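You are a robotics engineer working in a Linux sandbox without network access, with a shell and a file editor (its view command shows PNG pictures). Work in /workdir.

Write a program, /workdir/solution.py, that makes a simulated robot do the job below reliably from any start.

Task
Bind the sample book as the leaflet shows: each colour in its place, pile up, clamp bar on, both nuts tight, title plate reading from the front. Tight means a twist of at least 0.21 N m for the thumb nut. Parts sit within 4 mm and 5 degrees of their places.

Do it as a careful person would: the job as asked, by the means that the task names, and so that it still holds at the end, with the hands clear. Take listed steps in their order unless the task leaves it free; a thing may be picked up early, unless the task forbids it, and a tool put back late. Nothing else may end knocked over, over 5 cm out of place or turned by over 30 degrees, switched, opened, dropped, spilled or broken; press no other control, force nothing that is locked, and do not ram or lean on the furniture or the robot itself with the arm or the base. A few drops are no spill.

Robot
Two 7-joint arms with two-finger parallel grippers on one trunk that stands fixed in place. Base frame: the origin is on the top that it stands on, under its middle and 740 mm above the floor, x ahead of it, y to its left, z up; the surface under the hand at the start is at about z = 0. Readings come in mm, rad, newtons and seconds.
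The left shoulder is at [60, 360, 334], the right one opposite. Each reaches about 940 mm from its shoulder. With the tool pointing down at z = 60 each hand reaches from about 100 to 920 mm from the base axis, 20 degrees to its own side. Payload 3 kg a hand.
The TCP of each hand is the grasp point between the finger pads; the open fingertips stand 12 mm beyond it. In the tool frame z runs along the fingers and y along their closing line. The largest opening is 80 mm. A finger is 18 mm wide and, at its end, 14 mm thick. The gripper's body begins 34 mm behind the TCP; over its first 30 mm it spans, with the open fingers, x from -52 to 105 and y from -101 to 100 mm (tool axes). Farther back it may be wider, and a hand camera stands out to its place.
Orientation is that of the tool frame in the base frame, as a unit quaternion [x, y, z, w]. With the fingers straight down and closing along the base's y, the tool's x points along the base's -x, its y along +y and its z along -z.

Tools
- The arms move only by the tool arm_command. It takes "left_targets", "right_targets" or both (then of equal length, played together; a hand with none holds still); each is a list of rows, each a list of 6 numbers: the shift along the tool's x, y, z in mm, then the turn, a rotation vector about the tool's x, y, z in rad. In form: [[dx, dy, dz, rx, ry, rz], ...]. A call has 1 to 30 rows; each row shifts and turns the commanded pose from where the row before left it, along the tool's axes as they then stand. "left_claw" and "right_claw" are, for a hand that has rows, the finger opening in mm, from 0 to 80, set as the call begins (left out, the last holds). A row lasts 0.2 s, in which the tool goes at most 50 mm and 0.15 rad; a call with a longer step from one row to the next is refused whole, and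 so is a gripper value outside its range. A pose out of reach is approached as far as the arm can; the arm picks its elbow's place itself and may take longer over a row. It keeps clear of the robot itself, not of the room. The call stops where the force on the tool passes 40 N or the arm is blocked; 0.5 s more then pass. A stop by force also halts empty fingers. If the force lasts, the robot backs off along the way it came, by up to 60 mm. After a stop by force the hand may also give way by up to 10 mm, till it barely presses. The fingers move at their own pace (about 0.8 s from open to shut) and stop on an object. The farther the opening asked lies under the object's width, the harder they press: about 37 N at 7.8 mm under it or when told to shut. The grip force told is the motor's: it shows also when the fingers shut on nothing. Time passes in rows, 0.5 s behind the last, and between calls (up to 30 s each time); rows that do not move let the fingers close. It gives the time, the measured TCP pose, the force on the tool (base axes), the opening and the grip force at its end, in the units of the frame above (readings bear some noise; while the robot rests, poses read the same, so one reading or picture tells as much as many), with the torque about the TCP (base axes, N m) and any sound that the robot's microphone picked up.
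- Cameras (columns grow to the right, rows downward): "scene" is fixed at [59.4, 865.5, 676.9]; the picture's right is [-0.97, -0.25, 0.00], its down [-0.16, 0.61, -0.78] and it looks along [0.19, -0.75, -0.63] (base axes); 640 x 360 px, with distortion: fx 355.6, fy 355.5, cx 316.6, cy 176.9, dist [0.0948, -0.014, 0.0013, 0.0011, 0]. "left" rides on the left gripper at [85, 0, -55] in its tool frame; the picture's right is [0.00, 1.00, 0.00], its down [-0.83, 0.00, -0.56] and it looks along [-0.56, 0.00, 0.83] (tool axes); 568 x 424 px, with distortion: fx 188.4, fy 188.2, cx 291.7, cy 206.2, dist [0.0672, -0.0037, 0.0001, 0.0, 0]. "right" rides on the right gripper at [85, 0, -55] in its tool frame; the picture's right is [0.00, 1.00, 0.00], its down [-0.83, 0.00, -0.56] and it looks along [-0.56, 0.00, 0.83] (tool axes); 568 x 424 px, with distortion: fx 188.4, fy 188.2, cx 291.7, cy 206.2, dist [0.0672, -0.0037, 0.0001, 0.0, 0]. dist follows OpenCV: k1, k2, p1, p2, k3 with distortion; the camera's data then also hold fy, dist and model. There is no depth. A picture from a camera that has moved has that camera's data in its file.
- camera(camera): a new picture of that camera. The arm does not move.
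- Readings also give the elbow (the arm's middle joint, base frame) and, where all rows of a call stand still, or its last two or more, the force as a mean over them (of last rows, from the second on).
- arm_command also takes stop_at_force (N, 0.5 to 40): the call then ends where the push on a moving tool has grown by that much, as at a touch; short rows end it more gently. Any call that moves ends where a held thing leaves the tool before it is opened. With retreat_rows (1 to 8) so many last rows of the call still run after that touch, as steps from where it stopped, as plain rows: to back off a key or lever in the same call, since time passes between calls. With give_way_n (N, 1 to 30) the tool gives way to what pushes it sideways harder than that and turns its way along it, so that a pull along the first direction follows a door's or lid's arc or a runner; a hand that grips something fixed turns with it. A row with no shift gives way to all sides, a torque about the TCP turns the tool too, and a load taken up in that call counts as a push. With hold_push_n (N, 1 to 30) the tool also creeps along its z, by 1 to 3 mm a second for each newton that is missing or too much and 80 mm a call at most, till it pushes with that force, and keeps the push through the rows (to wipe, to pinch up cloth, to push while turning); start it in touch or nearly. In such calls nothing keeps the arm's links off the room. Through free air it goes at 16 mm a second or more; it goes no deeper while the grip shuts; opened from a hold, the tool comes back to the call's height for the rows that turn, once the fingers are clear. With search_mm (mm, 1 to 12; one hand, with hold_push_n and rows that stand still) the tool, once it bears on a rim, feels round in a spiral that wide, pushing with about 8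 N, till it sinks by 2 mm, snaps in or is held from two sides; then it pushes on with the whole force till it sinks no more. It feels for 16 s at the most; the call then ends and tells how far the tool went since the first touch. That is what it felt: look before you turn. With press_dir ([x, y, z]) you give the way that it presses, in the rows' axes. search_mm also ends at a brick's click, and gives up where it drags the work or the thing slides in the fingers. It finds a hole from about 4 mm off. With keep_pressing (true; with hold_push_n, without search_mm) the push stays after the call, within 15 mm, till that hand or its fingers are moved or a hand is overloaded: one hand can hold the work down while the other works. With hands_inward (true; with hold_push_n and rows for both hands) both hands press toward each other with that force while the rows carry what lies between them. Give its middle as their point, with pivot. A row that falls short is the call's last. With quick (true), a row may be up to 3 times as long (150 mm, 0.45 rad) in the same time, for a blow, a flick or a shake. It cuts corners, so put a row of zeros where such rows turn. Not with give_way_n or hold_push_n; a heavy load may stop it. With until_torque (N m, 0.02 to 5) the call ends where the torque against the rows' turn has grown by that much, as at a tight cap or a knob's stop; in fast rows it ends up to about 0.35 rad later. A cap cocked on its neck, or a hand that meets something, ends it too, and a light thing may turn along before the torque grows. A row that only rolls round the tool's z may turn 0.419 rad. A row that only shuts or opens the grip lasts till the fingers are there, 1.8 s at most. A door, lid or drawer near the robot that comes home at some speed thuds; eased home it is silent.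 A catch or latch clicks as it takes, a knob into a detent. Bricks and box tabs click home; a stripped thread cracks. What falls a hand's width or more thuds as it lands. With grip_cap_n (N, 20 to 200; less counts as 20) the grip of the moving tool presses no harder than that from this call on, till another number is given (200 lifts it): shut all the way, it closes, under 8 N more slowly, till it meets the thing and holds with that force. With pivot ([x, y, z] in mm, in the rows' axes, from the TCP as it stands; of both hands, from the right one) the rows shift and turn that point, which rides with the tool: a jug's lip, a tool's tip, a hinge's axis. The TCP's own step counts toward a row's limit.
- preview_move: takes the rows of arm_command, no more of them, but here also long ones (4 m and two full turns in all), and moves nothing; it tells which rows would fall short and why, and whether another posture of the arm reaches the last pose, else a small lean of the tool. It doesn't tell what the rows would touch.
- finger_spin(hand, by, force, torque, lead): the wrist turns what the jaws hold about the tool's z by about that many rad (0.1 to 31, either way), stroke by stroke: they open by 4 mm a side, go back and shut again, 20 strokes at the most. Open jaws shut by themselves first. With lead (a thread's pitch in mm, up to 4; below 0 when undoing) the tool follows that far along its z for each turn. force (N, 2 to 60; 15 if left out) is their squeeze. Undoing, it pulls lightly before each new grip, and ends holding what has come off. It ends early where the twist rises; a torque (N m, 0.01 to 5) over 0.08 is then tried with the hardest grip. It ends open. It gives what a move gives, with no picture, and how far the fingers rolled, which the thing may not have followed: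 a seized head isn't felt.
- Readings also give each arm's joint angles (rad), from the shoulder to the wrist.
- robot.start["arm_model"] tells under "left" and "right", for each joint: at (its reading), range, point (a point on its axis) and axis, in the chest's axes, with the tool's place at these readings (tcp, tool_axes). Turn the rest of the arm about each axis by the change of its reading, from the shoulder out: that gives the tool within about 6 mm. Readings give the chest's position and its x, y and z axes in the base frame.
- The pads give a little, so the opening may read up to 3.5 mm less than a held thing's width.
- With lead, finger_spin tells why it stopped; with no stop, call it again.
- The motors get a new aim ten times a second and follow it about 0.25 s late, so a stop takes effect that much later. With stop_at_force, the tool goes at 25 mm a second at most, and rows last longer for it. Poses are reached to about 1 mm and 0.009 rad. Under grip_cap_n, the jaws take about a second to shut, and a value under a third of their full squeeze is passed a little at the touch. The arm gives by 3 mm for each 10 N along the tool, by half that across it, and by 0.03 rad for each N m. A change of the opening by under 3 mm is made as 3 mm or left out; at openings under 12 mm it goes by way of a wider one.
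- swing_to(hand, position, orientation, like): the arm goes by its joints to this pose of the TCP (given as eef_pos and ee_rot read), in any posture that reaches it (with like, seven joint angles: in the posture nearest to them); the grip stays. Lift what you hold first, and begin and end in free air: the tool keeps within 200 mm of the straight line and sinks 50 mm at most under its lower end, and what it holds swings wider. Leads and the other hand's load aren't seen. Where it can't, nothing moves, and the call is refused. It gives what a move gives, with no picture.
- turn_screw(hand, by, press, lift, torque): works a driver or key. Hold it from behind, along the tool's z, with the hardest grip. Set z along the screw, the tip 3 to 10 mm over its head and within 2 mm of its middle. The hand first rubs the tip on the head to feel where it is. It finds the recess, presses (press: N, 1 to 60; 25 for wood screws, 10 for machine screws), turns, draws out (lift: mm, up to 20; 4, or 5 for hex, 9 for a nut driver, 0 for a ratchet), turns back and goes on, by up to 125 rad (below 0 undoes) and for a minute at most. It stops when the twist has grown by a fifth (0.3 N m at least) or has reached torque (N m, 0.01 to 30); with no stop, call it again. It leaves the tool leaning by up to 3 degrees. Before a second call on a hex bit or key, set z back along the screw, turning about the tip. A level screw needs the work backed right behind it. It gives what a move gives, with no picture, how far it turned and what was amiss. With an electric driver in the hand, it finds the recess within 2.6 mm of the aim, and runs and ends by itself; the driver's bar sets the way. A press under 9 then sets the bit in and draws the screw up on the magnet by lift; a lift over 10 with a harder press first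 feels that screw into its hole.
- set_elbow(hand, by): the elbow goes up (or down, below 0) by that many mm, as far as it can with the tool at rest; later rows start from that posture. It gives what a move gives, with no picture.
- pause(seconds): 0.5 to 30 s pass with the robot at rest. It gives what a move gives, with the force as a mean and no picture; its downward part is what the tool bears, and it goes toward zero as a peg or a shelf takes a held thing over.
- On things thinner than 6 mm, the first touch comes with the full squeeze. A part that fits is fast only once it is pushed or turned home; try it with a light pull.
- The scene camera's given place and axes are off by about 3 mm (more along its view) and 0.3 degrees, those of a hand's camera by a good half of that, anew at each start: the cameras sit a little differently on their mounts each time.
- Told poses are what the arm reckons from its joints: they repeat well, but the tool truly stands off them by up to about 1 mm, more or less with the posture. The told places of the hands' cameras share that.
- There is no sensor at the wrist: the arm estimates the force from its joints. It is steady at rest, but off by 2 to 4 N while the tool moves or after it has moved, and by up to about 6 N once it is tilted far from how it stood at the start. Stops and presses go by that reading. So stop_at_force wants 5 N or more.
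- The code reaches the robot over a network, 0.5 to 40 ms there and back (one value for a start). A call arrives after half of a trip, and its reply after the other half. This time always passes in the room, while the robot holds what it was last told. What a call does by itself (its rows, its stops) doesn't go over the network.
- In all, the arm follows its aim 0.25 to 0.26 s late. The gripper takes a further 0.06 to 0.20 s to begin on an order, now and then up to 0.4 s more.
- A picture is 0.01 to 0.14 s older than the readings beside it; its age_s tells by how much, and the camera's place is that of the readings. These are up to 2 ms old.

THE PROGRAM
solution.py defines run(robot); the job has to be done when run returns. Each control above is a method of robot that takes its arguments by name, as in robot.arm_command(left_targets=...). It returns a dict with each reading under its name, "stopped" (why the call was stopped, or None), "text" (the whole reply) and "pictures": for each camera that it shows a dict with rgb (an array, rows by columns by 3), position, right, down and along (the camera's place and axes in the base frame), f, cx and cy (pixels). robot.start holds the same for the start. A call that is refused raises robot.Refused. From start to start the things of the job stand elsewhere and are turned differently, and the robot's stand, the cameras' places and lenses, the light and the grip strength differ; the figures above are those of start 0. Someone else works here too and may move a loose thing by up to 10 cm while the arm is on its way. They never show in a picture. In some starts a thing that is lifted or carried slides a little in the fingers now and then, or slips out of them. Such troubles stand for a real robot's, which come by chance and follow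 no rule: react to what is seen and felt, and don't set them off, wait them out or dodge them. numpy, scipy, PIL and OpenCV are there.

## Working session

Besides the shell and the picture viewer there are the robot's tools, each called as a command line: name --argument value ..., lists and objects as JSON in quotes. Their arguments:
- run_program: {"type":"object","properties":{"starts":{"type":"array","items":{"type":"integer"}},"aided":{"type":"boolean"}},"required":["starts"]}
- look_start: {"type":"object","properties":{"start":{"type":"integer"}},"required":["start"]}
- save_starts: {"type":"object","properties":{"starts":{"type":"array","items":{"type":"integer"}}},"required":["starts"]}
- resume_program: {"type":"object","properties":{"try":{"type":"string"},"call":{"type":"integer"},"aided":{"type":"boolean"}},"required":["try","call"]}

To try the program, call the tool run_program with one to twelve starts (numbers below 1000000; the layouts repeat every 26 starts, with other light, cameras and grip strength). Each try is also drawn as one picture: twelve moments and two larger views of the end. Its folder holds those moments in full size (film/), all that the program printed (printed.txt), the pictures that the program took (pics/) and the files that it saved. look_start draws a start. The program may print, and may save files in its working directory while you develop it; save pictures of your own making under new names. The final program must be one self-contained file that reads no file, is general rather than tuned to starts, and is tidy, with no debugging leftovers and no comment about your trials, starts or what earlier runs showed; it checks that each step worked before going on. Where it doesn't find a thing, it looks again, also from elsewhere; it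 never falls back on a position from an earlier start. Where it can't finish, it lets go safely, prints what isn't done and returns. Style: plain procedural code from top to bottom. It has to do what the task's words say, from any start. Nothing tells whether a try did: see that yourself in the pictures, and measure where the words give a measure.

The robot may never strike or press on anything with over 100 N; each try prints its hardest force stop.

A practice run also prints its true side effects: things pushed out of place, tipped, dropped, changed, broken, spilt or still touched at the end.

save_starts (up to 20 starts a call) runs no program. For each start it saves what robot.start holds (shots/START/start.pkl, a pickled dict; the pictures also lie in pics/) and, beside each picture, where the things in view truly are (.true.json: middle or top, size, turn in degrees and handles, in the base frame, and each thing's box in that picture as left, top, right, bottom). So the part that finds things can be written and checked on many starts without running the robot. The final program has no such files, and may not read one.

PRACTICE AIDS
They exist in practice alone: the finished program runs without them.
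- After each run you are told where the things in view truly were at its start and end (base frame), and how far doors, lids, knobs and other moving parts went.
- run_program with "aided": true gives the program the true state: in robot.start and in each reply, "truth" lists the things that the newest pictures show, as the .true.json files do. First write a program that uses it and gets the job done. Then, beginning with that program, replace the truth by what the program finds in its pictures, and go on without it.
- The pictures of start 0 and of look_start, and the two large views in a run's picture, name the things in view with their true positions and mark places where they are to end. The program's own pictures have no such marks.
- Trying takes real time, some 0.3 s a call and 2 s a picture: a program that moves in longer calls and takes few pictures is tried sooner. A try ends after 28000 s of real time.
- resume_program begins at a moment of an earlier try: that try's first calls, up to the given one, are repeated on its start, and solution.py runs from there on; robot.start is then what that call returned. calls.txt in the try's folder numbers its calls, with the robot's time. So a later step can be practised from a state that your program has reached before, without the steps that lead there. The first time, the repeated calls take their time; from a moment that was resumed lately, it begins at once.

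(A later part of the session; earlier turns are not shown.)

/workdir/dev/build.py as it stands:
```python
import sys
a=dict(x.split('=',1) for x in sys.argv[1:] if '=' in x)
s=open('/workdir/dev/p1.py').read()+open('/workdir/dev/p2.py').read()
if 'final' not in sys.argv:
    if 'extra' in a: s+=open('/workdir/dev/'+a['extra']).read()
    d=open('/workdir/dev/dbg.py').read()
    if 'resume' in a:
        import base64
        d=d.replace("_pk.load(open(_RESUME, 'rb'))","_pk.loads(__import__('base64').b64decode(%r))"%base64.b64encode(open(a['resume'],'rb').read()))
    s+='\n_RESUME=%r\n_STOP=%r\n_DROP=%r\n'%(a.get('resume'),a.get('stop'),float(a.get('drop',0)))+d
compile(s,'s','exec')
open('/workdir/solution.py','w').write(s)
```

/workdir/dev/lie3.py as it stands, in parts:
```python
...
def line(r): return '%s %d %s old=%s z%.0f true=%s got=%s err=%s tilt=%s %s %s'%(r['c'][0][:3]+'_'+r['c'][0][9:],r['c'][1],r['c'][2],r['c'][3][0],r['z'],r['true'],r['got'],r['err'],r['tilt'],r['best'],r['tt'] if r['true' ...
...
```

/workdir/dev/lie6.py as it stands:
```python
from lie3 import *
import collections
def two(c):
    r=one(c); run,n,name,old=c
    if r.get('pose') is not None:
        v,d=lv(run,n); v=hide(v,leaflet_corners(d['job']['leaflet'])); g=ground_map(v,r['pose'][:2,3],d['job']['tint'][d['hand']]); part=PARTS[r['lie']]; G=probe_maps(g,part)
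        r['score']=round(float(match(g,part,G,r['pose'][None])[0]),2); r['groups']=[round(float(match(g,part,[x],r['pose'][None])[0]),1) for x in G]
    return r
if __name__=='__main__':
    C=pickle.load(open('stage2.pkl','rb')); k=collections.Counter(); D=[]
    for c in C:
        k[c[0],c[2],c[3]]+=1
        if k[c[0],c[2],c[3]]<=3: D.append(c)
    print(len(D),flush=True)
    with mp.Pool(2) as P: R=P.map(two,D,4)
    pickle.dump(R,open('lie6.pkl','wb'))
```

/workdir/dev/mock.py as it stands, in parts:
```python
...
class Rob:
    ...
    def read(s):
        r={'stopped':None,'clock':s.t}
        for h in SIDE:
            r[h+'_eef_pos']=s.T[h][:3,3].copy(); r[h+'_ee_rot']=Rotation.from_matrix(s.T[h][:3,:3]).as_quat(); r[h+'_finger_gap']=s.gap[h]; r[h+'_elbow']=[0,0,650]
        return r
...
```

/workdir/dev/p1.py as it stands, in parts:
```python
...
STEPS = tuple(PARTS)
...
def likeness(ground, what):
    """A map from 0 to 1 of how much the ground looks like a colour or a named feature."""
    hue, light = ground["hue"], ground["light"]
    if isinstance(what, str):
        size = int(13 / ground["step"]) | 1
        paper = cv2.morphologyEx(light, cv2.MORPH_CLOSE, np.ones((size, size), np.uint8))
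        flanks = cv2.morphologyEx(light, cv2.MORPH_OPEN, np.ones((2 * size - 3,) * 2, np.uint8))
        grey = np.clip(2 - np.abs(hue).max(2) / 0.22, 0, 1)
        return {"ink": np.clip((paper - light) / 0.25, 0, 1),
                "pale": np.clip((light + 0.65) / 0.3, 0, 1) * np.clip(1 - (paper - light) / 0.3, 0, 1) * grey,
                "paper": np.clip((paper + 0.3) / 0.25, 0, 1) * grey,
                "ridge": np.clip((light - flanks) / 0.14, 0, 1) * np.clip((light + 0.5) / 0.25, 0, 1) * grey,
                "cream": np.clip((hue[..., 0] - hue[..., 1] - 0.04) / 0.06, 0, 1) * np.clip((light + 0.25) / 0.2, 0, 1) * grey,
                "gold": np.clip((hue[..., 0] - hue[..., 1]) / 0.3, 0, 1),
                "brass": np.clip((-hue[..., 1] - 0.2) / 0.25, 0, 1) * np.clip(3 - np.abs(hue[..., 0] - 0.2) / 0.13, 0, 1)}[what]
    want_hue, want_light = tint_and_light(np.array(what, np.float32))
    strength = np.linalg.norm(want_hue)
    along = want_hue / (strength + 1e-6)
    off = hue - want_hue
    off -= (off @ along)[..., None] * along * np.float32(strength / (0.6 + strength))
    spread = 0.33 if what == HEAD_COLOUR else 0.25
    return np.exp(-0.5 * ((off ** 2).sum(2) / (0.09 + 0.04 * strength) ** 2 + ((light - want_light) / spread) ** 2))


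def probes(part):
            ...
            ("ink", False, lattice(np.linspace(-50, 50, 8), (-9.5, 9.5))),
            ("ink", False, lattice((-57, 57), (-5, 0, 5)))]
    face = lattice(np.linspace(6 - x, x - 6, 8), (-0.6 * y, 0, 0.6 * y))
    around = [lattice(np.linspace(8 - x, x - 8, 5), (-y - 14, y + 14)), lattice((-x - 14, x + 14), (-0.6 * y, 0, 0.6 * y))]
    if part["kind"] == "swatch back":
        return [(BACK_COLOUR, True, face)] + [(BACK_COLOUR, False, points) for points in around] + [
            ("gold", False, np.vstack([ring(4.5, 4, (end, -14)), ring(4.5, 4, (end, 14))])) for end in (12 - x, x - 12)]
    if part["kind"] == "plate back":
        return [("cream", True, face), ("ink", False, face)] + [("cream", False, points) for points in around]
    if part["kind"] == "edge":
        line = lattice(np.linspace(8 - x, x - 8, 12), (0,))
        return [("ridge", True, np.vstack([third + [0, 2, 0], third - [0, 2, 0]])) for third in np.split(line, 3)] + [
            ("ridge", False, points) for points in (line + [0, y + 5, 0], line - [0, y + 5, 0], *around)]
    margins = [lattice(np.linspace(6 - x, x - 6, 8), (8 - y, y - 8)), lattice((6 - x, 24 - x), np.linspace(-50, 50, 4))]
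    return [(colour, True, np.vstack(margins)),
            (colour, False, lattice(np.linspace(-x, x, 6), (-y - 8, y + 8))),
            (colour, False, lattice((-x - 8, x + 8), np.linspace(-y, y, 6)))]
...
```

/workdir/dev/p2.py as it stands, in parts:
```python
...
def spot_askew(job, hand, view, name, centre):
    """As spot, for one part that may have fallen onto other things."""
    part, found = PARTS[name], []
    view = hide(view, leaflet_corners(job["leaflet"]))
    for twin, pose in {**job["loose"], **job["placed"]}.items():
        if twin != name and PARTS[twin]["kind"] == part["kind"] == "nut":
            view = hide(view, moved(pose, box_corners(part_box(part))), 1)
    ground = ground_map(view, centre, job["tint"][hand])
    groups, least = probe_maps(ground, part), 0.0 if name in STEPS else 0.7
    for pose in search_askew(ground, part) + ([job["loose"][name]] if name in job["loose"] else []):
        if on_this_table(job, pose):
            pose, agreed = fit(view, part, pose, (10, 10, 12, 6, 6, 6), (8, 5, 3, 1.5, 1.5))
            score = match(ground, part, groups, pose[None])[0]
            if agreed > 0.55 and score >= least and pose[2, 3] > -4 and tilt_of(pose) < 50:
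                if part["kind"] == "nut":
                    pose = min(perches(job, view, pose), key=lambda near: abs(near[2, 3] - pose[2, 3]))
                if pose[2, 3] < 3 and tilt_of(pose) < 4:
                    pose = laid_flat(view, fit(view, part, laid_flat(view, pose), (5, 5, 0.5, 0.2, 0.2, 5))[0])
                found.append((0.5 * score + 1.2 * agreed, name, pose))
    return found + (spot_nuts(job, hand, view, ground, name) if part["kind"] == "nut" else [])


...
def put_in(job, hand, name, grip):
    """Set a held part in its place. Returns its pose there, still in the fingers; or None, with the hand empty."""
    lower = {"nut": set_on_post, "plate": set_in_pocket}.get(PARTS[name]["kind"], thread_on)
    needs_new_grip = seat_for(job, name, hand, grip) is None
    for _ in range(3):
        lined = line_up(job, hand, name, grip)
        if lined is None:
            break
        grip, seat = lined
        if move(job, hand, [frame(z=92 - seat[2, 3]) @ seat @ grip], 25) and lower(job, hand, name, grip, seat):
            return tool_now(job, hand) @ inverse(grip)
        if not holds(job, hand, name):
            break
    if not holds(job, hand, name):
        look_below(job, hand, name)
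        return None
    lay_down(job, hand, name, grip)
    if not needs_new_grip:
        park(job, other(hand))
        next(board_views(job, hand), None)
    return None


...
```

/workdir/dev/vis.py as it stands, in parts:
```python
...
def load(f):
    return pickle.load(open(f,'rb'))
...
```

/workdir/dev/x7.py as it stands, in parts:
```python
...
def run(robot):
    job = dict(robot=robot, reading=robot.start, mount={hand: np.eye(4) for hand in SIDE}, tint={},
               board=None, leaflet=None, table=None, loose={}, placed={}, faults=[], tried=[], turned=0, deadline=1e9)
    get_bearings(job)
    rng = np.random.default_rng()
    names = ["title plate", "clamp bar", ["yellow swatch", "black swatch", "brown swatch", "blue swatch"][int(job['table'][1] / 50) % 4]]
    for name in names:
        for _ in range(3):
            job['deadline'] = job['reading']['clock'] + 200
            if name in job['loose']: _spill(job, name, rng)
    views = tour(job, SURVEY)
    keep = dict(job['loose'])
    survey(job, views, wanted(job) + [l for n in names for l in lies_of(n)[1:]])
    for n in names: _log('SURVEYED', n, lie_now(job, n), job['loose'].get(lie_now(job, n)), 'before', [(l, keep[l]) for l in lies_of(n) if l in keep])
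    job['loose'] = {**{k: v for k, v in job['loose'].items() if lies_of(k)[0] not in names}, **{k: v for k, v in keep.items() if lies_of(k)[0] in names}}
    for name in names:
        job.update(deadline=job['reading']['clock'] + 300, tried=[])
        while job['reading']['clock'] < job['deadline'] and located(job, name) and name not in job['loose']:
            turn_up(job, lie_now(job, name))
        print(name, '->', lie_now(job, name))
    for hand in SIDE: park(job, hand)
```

```bash
cd /workdir/dev; cat > lie7.py <<'E'
from lie3 import *
import collections
R=pickle.load(open('lie6.pkl','rb'))
print(collections.Counter((r['true'],r['got']) for r in R))
for r in R:
    bad=r['got'] and (r['true']!=r['got'] or np.linalg.norm(r['err'][:2])>8)
    if bad or r['got'] and r['score']<0.55 or r['c'][3]=='True' and not r['got'] or len(r['best'])>1 or r['true'] not in ('up',None):
        print('BAD' if bad else '   ',line(r)[:150],r.get('score'),r.get('groups'))
E
python3 lie7.py
```

```text
Counter({('up', 'up'): 315, ('up', None): 11, ('down', 'down'): 3, ('edge', 'up'): 2, ('up', 'down'): 2})
BAD 027_57 321 green swatch old=T z190 true=edge got=up err=[-0.2  0.9  0.8] tilt=42 {'swatch': 1.43} ([389.0, -57.0, 24.0], 49) 0.89 [0.8, 0.9, 1.0, 1.0, 1.0, 0.9]
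BAD 027_57 326 green swatch old=T z117 true=edge got=up err=[ 0.6  0.7 -0.1] tilt=46 {'swatch': 1.5} ([389.0, -57.0, 24.0], 49) 0.94 [0.9, 1.0, 1.0, 1.0, 1.0, 1.0]
BAD 027_57 1107 title plate old=T z190 true=up got=down err=[ 0.8 -0.4  8.1] tilt=10 {'plate': 1.47, 'down': 1.53} ([327.0, 89.0, 44.0], 0) 0.74 [0.6, 0.8, 1.0, 1.0]
    027_57 1110 title plate old=T z133 true=up got=up err=[-1.3 -0.3  2.7] tilt=3 {'plate': 1.63, 'down': 1.56}  0.88 [1.0, 0.9, 0.8, 0.9, 0.9, 1.0, 1.0]
    027_57 1119 title plate old=T z128 true=up got=up err=[-2.  -0.3  3. ] tilt=2 {'plate': 1.6, 'down': 1.58}  0.77 [0.9, 0.9, 0.7, 0.8, 0.8, 1.0, 0.9]
BAD 027_58 266 purple swatch old=T z95 true=up got=down err=[ 124.5 -104.8   27.2] tilt=13 {'swatch': 1.33, 'down': 1.46} ([240.0, 181.0, 16.0], 24) 0.76 [0.7, 0.9, 0.9, 0.8, 1.0]
    027_58 428 clamp bar old=F z111 true=up got=up err=[-0.5  0.1  0.3] tilt=23 {'bar': 1.31}  0.35 [1.0, 1.0, 0.2, 0.2, 0.5, 0.9, 0.5]
BAD 027_58 431 clamp bar old=T z190 true=up got=up err=[73.2 -2.5 22.1] tilt=18 {'bar': 0.98}  0.44 [1.0, 0.2, 1.0, 0.9, 0.5, 0.8, 0.5]
BAD 027_58 439 clamp bar old=F z190 true=up got=up err=[78.3 -2.  -5.8] tilt=22 {'bar': 0.78}  0.24 [1.0, 1.0, 0.9, 0.0, 0.5, 0.5, 0.5]
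    027_61 458 black swatch old=F z117 true=up got=up err=[-0.3  0.9  0.9] tilt=20 {'swatch': 1.3, 'down': 1.04}  0.52 [0.3, 0.6, 1.0, 0.7, 1.0, 1.0]
    027_61 533 clamp bar old=T z190 true=up got=None err=None tilt=None {} ([329.0, -9.0, 34.0], 20) None None
    027_61 538 clamp bar old=F z107 true=up got=up err=[ 0.  -0.  -0.2] tilt=20 {'bar': 1.4}  0.45 [0.2, 1.0, 1.0, 1.0, 0.6, 0.8, 0.8]
BAD 027_61 544 clamp bar old=T z190 true=up got=up err=[-69.9   8.5  34.3] tilt=14 {'bar': 1.09}  0.68 [0.8, 1.0, 1.0, 1.0, 0.6, 0.7, 0.7]
    027_61 554 clamp bar old=F z108 true=up got=up err=[-0.   0.1  0. ] tilt=20 {'bar': 1.32}  0.45 [0.2, 1.0, 1.0, 1.0, 0.6, 0.8, 0.8]
    027_69 554 black swatch old=T z190 true=up got=up err=[ 0.5  0.4 -0.4] tilt=15 {'swatch': 1.65, 'down': 1.37}  0.9 [0.8, 0.9, 1.0, 1.0, 0.9, 1.0]
    027_69 559 black swatch old=T z94 true=up got=up err=[-0.8  2.1 -1.6] tilt=18 {'swatch': 1.46, 'down': 1.31}  0.9 [0.9, 0.9, 1.0, 1.0, 0.9, 1.0]
    027_69 570 black swatch old=T z80 true=up got=up err=[ 0.1 -0.4  0.8] tilt=11 {'swatch': 1.6, 'down': 1.26}  0.9 [0.9, 0.9, 1.0, 1.0, 1.0, 1.0]
    027_69 1459 title plate old=T z189 true=up got=up err=[-7.6 -2.1 13. ] tilt=14 {'plate': 1.32, 'down': 1.24}  0.66 [0.6, 0.7, 0.7, 0.6, 0.8, 1.0, 0.8]
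    027_74 346 black swatch old=T z191 true=up got=up err=[ 0.  -1.6  0.3] tilt=20 {'swatch': 1.42, 'down': 1.4}  0.88 [0.8, 0.9, 1.0, 1.0, 0.9, 1.0]
    027_74 354 black swatch old=T z115 true=up got=up err=[ 2.6 -1.  -1. ] tilt=14 {'swatch': 1.18, 'down': 1.14}  0.8 [0.7, 0.8, 1.0, 1.0, 0.9, 1.0]
    027_77 350 purple swatch old=T z100 true=up got=up err=[-0.5  0.7  0.9] tilt=15 {'swatch': 1.5, 'down': 1.11}  0.85 [0.8, 0.9, 1.0, 1.0, 1.0, 1.0]
    027_77 512 clamp bar old=F z112 true=up got=up err=[ 0.1 -0.5 -0.1] tilt=0 {'bar': 1.38}  0.45 [1.0, 1.0, 1.0, 0.2, 0.6, 1.0, 0.8]
    027_77 530 clamp bar old=F z110 true=up got=up err=[ 0.2 -0.5 -0.2] tilt=0 {'bar': 1.28}  0.45 [1.0, 1.0, 1.0, 0.2, 0.6, 1.0, 0.8]
    027_77 536 clamp bar old=T z216 true=up got=None err=None tilt=None {} ([312.0, 226.0, 34.0], 0) None None
    027_80 141 blue swatch old=T z202 true=up got=up err=[-1.4  2.  14.2] tilt=3 {'swatch': 1.06}  0.4 [0.7, 0.8, 0.9, 1.0, 0.1, 0.9]
    027_80 147 blue swatch old=T z102 true=up got=up err=[ 0.9 -0.4 -2.5] tilt=3 {'swatch': 1.25}  0.46 [0.6, 0.5, 0.9, 0.9, 0.3, 1.0]
    027_80 526 yellow swatch old=T z220 true=up got=up err=[ 0.1 -0.2 -1.3] tilt=23 {'swatch': 1.32, 'down': 1.15}  0.8 [0.9, 0.7, 1.0, 1.0, 0.7, 1.0]
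    027_80 532 yellow swatch old=T z88 true=up got=up err=[ 0.1  0.9 -0.4] tilt=22 {'swatch': 1.28}  0.36 [0.8, 0.2, 1.0, 1.0, 0.7, 0.2]
    027_80 607 clamp bar old=F z104 true=up got=up err=[-0.5  1.3  0.2] tilt=1 {'bar': 1.17}  0.44 [1.0, 1.0, 1.0, 0.2, 0.5, 0.8, 0.7]
    027_80 623 clamp bar old=F z99 true=up got=up err=[-0.5  1.2 -0.2] tilt=2 {'bar': 1.17}  0.44 [1.0, 1.0, 1.0, 0.2, 0.6, 0.8, 0.7]
    027_80 639 clamp bar old=F z99 true=up got=up err=[ 0.8 -1.   0.2] tilt=3 {'bar': 1.22}  0.44 [0.2, 1.0, 1.0, 1.0, 0.6, 0.8, 0.7]
    030_81 208 orange swatch old=T z84 true=up got=up err=[ 0.1  0.2 -0.5] tilt=0 {'swatch': 1.18}  0.41 [0.2, 0.4, 1.0, 1.0, 1.0, 1.0]
    030_82 165 orange swatch old=T z83 true=up got=up err=[-0.5  0.1 -0.5] tilt=0 {'swatch': 1.39}  0.51 [0.3, 0.8, 1.0, 1.0, 1.0, 1.0]
    030_82 271 green swatch old=T z120 true=up got=up err=[ 0.3  0.1 -0.5] tilt=0 {'swatch': 1.33}  0.36 [0.8, 0.2, 0.9, 1.0, 0.7, 0.2]
    030_82 293 green swatch old=T z117 true=up got=up err=[ 0.2 -0.  -0.5] tilt=0 {'swatch': 1.33}  0.36 [0.8, 0.2, 0.8, 1.0, 0.7, 0.2]
    030_82 315 green swatch old=T z119 true=up got=up err=[ 0.1 -0.1 -0.5] tilt=0 {'swatch': 1.3}  0.38 [0.8, 0.3, 0.9, 1.0, 0.7, 0.2]
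    031_101 189 blue swatch old=F z189 true=up got=up err=[-3.6 -2.9  4.2] tilt=2 {'swatch': 1.03}  0.31 [0.4, 0.1, 0.9, 1.0, 1.0, 1.0]
    031_103 142 brown swatch old=T z122 true=up got=up err=[-0.  -0.   1.1] tilt=31 {'swatch': 1.0}  0.0 [0.2, 0.0, 0.7, 1.0, 0.0, 0.0]
    031_103 296 red swatch old=T z83 true=up got=up err=[-0.8  0.2 -0.5] tilt=0 {'swatch': 1.32}  0.53 [0.3, 0.6, 1.0, 1.0, 1.0, 1.0]
    031_94 252 green swatch old=T z83 true=up got=up err=[ 0.5  0.3 -0.5] tilt=0 {'swatch': 1.57, 'down': 1.07}  0.77 [0.6, 0.9, 1.0, 1.0, 1.0, 1.0]
    031_95 141 grey swatch old=T z115 true=up got=up err=[ 0.3 -1.1 -2.3] tilt=15 {'swatch': 1.18}  0.36 [0.7, 0.2, 1.0, 1.0, 0.7, 0.2]
    031_97 218 orange swatch old=T z83 true=up got=up err=[-1.2 -0.5 -0.5] tilt=0 {'swatch': 1.45}  0.53 [0.5, 0.3, 1.0, 1.0, 1.0, 1.0]
    034_101 196 orange swatch old=T z83 true=up got=up err=[-0.8 -0.7 -0.5] tilt=0 {'swatch': 1.08}  0.52 [0.3, 0.5, 1.0, 1.0, 1.0, 1.0]
    034_101 254 purple swatch old=T z71 true=up got=up err=[ 3.8  2.3 10.1] tilt=9 {'swatch': 1.16}  0.52 [0.3, 0.5, 1.0, 1.0, 1.0, 0.8]
    034_104 166 orange swatch old=T z84 true=up got=up err=[-0.3 -0.1 -0.5] tilt=0 {'swatch': 1.45, 'down': 1.05}  0.69 [0.5, 0.6, 1.0, 1.0, 1.0, 1.0]
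    034_104 210 beige swatch old=T z137 true=up got=up err=[ 0.8 -0.   1.6] tilt=23 {'swatch': 1.0}  0.0 [0.5, 0.1, 0.9, 1.0, 0.0, 0.1]
    034_104 234 purple swatch old=T z85 true=up got=up err=[-0.8  0.  -0.5] tilt=0 {'swatch': 1.06}  0.44 [0.2, 0.5, 1.0, 1.0, 1.0, 1.0]
    034_104 244 purple swatch old=T z93 true=up got=up err=[-0.8  0.1 -0.5] tilt=0 {'swatch': 1.19}  0.49 [0.3, 0.6, 1.0, 1.0, 1.0, 1.0]
    034_104 247 purple swatch old=T z84 true=up got=up err=[-1.  -0.  -0.5] tilt=0 {'swatch': 1.12}  0.5 [0.3, 0.5, 1.0, 1.0, 1.0, 1.0]
    034_111 66 brown swatch old=T z83 true=up got=up err=[ 0.5  0.6 -0.5] tilt=0 {'swatch': 1.15}  0.51 [0.9, 0.5, 1.0, 1.0, 0.7, 0.3]
    034_113 251 purple swatch old=T z82 true=up got=up err=[ 0.9 -1.5 -0.5] tilt=0 {'swatch': 1.33}  0.53 [0.8, 0.4, 0.8, 1.0, 0.7, 0.4]
    034_113 757 title plate old=F z190 true=down got=down err=[-0.4 -0.4 -0.5] tilt=0 {'down': 1.99}  0.99 [1.0, 1.0, 1.0, 1.0]
    034_113 760 title plate old=F z190 true=down got=down err=[ 0.2 -0.9 -0.5] tilt=0 {'down': 1.99}  0.99 [1.0, 1.0, 1.0, 1.0]
    034_113 763 title plate old=F z199 true=down got=down err=[-0.5 -0.4 -0.5] tilt=0 {'down': 2.0}  1.0 [1.0, 1.0, 1.0, 1.0]
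    034_119 334 yellow swatch old=T z190 true=up got=up err=[ 1.1 -0.4  2.2] tilt=19 {'swatch': 1.58, 'down': 1.39}  0.93 [0.9, 0.9, 1.0, 1.0, 0.9, 1.0]
```

```bash
cd /workdir/dev; cat > ed5.py <<'E'
def sub(s,a,b,n=1):
    assert s.count(a)==n,(s.count(a),a)
    return s.replace(a,b)
s=open('p1.py').read()
s=sub(s,'''np.clip((light + 0.25) / 0.2, 0, 1) * grey''','''bright''')
s=sub(s,'''np.clip((light + 0.5) / 0.25, 0, 1) * grey''','''bright''')
s=sub(s,'''        return {"ink":''','''        bright = np.clip((light + 0.5) / 0.25, 0, 1) * grey
        return {"ink":''')
s=sub(s,'''        return [("cream", True, face), ("ink", False, face)] +''','''        return [("cream", True, face), ("ink", False, face * [0.9, 0.5, 1])] +''')
open('p1.py','w').write(s)
s=open('p2.py').read()
s=sub(s,'''0.0 if name in STEPS else 0.7''','''0.0 if name in STEPS else 0.85''')
open('p2.py','w').write(s)
E
python3 ed5.py; cat > lie8.py <<'E'
from lie6 import *
if __name__=='__main__':
    R=pickle.load(open('lie6.pkl','rb'))
    with mp.Pool(2) as P: R=P.map(two,[r['c'] for r in R if 'down' in r['best']])
    for r in R: print(line(r)[:150],r.get('score'),r.get('groups'))
E
OMP_NUM_THREADS=1 python3 lie8.py; cd ..; sed -i 's/for _ in range(3):/for _ in range(4 if "swatch" not in name else 0):/; s/^    views = tour(job, SURVEY)/    views = []/; s/^    survey(job, views, wanted.*//; s/^    for n in names: _log(.SURVEYED.*//; s/^    job\[.loose.\] = {\*\*.*//' dev/x7.py; tail -22 dev/x7.py; python3 dev/build.py extra=x7.py
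```

```text
027_57 1107 title plate old=T z190 true=up got=up err=[-2.8 -0.5  7.9] tilt=8 {'plate': 1.47}  0.66 [0.8, 0.6, 0.6, 0.8, 0.8, 1.0, 1.0]
027_57 1110 title plate old=T z133 true=up got=up err=[-1.3 -0.3  2.7] tilt=3 {'plate': 1.63}  0.88 [1.0, 0.9, 0.8, 0.9, 0.9, 1.0, 1.0]
027_57 1119 title plate old=T z128 true=up got=up err=[-2.  -0.3  3. ] tilt=2 {'plate': 1.6}  0.77 [0.9, 0.9, 0.7, 0.8, 0.8, 1.0, 0.9]
027_58 266 purple swatch old=T z95 true=up got=up err=[-1.7  1.2  4.4] tilt=25 {'swatch': 1.33}  0.91 [0.9, 0.9, 1.0, 1.0, 1.0, 1.0]
027_61 458 black swatch old=F z117 true=up got=up err=[-0.3  0.9  0.9] tilt=20 {'swatch': 1.3}  0.52 [0.3, 0.6, 1.0, 0.7, 1.0, 1.0]
027_69 554 black swatch old=T z190 true=up got=up err=[ 0.5  0.4 -0.4] tilt=15 {'swatch': 1.65}  0.9 [0.8, 0.9, 1.0, 1.0, 0.9, 1.0]
027_69 559 black swatch old=T z94 true=up got=up err=[-0.8  2.1 -1.6] tilt=18 {'swatch': 1.46}  0.9 [0.9, 0.9, 1.0, 1.0, 0.9, 1.0]
027_69 570 black swatch old=T z80 true=up got=up err=[ 0.1 -0.4  0.8] tilt=11 {'swatch': 1.6, 'down': 1.23}  0.9 [0.9, 0.9, 1.0, 1.0, 1.0, 1.0]
027_69 1459 title plate old=T z189 true=up got=up err=[-7.6 -2.1 13. ] tilt=14 {'plate': 1.32, 'down': 1.28}  0.66 [0.6, 0.7, 0.7, 0.6, 0.8, 1.0, 0.8]
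027_74 346 black swatch old=T z191 true=up got=up err=[ 0.  -1.6  0.3] tilt=20 {'swatch': 1.42, 'down': 1.4}  0.88 [0.8, 0.9, 1.0, 1.0, 0.9, 1.0]
027_74 354 black swatch old=T z115 true=up got=up err=[ 2.6 -1.  -1. ] tilt=14 {'swatch': 1.18}  0.8 [0.7, 0.8, 1.0, 1.0, 0.9, 1.0]
027_77 350 purple swatch old=T z100 true=up got=up err=[-0.5  0.7  0.9] tilt=15 {'swatch': 1.5}  0.85 [0.8, 0.9, 1.0, 1.0, 1.0, 1.0]
027_80 526 yellow swatch old=T z220 true=up got=up err=[ 0.1 -0.2 -1.3] tilt=23 {'swatch': 1.32}  0.8 [0.9, 0.7, 1.0, 1.0, 0.7, 1.0]
031_94 252 green swatch old=T z83 true=up got=up err=[ 0.5  0.3 -0.5] tilt=0 {'swatch': 1.57}  0.77 [0.6, 0.9, 1.0, 1.0, 1.0, 1.0]
034_104 166 orange swatch old=T z84 true=up got=up err=[-0.3 -0.1 -0.5] tilt=0 {'swatch': 1.45}  0.69 [0.5, 0.6, 1.0, 1.0, 1.0, 1.0]
034_113 757 title plate old=F z190 true=down got=down err=[-0.4 -0.4 -0.5] tilt=0 {'down': 1.99}  0.99 [1.0, 1.0, 1.0, 1.0]
034_113 760 title plate old=F z190 true=down got=down err=[ 0.2 -0.9 -0.5] tilt=0 {'down': 1.99}  0.98 [1.0, 1.0, 1.0, 1.0]
034_113 763 title plate old=F z199 true=down got=down err=[-0.5 -0.4 -0.5] tilt=0 {'down': 2.0}  1.0 [1.0, 1.0, 1.0, 1.0]
034_119 334 yellow swatch old=T z190 true=up got=up err=[ 1.1 -0.4  2.2] tilt=19 {'swatch': 1.58, 'down': 1.39}  0.93 [0.9, 0.9, 1.0, 1.0, 0.9, 1.0]

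def run(robot):
    job = dict(robot=robot, reading=robot.start, mount={hand: np.eye(4) for hand in SIDE}, tint={},
               board=None, leaflet=None, table=None, loose={}, placed={}, faults=[], tried=[], turned=0, deadline=1e9)
    get_bearings(job)
    rng = np.random.default_rng()
    names = ["title plate", "clamp bar", ["yellow swatch", "black swatch", "brown swatch", "blue swatch"][int(job['table'][1] / 50) % 4]]
    for name in names:
        for _ in range(4 if "swatch" not in name else 0):
            job['deadline'] = job['reading']['clock'] + 200
            if name in job['loose']: _spill(job, name, rng)
    views = []
    keep = dict(job['loose'])



    for name in names:
        job.update(deadline=job['reading']['clock'] + 300, tried=[])
        while job['reading']['clock'] < job['deadline'] and located(job, name) and name not in job['loose']:
            turn_up(job, lie_now(job, name))
        print(name, '->', lie_now(job, name))
    for hand in SIDE: park(job, hand)
```

```bash
cd /workdir; ls; ls dev; ls runs | tail -5; wc -l dev/p1.py dev/p2.py; cat dev/x7.py
```

```text
dev
pics
runs
shots
solution.py
start0
a.png
b.png
base0.py
base1.py
base2.py
base3.py
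build.py
c32.npy
cache
cal.py
cols.pkl
cols.py
dbg.py
ed1.py
ed2.py
ed3.py
ed4.py
ed5.py
feas.py
final_038.py
hard.pkl
hardgen.py
held.py
held.txt
l0.png
lg.sh
lie1.py
lie2.py
lie3.pkl
lie3.py
lie4.py
lie5.py
lie6.pkl
lie6.py
lie7.py
lie8.py
look1.py
m0.png
m1.png
m2.png
meas.py
meas2.py
mock.py
moves.py
moves.txt
p1.py
p1_026.bak
p1_027.bak
p1_030.bak
p1_031.bak
p1_034.bak
p1_a.bak
p2.py
p2_026.bak
p2_027.bak
p2_030.bak
p2_030b.bak
p2_031.bak
p2_034.bak
plan.py
post.pkl
reach.py
seen.py
sheet.py
sitst.py
solution_031.py
stage2.pkl
t1.py
t10.py
t11.py
t12.py
t13.py
t14.py
t15.py
t16.py
t17.py
t18.py
t19.py
t2.py
t20.py
t21.py
t22.py
t23.py
t24.py
t25.py
t26.py
t27.py
t28.py
t29.py
t3.py
t30.py
t31.py
t32.py
t33.py
t34.py
t35.py
t36.py
t37.py
t4.py
t5.py
t6.py
t7.py
t8.py
t9.py
tab.py
text.py
text2.py
vis.py
x1.py
x2.py
x5.py
x6.py
x7.py
x8.py
039_start131
039_start133
039_start135
039_start138
040_start131
  600 dev/p1.py
 1092 dev/p2.py
 1692 total


def _spill(job, name, rng):
    """Experiment: let a part fall out of a rolled hand."""
    job['tried'] = []
    hand, grip = take(job, name) or (None, None)
    if not hand: return
    balls = obstacles(job, name)
    for pose in itertools.islice(free_spots(job, name, hand, grip), 0, 200, 3):
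        if distance_to_boxes(pose, [(*part_box(PARTS[name])[:5], 90)], balls) < 50: continue
        up = frame(z=125) @ pose @ grip
        for sign in (1, -1):
            roll = sign * (rng.uniform(72, 88) if 'swatch' not in name else 100)
            way = [up @ nudge([0, 0, 0, roll * k, 0, 0]) for k in (0.25, 0.5, 0.75, 1)]
            way.append(frame(z=112 - way[-1][2, 3]) @ way[-1]) if 'swatch' not in name else None
            if min(clearance(job, hand, t, 80, balls) for t in way) > 6 and travel(job, hand, up, (PARTS[name], inverse(grip)), way, name):
                move(job, hand, way, 20, stop_at_force=15)
                set_fingers(job, hand, 80)
                move(job, hand, [frame(z=40) @ t for t in way[::-1]] + [frame(z=40) @ up], 30)
                _log('SPILLED', name, roll)
                job['loose'][name] = pose
                look_for(job, name)
                return
    lay_down(job, hand, name, grip)


def run(robot):
    job = dict(robot=robot, reading=robot.start, mount={hand: np.eye(4) for hand in SIDE}, tint={},
               board=None, leaflet=None, table=None, loose={}, placed={}, faults=[], tried=[], turned=0, deadline=1e9)
    get_bearings(job)
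    rng = np.random.default_rng()
    names = ["title plate", "clamp bar", ["yellow swatch", "black swatch", "brown swatch", "blue swatch"][int(job['table'][1] / 50) % 4]]
    for name in names:
        for _ in range(4 if "swatch" not in name else 0):
            job['deadline'] = job['reading']['clock'] + 200
            if name in job['loose']: _spill(job, name, rng)
    views = []
    keep = dict(job['loose'])



    for name in names:
        job.update(deadline=job['reading']['clock'] + 300, tried=[])
        while job['reading']['clock'] < job['deadline'] and located(job, name) and name not in job['loose']:
            turn_up(job, lie_now(job, name))
        print(name, '->', lie_now(job, name))
    for hand in SIDE: park(job, hand)
```

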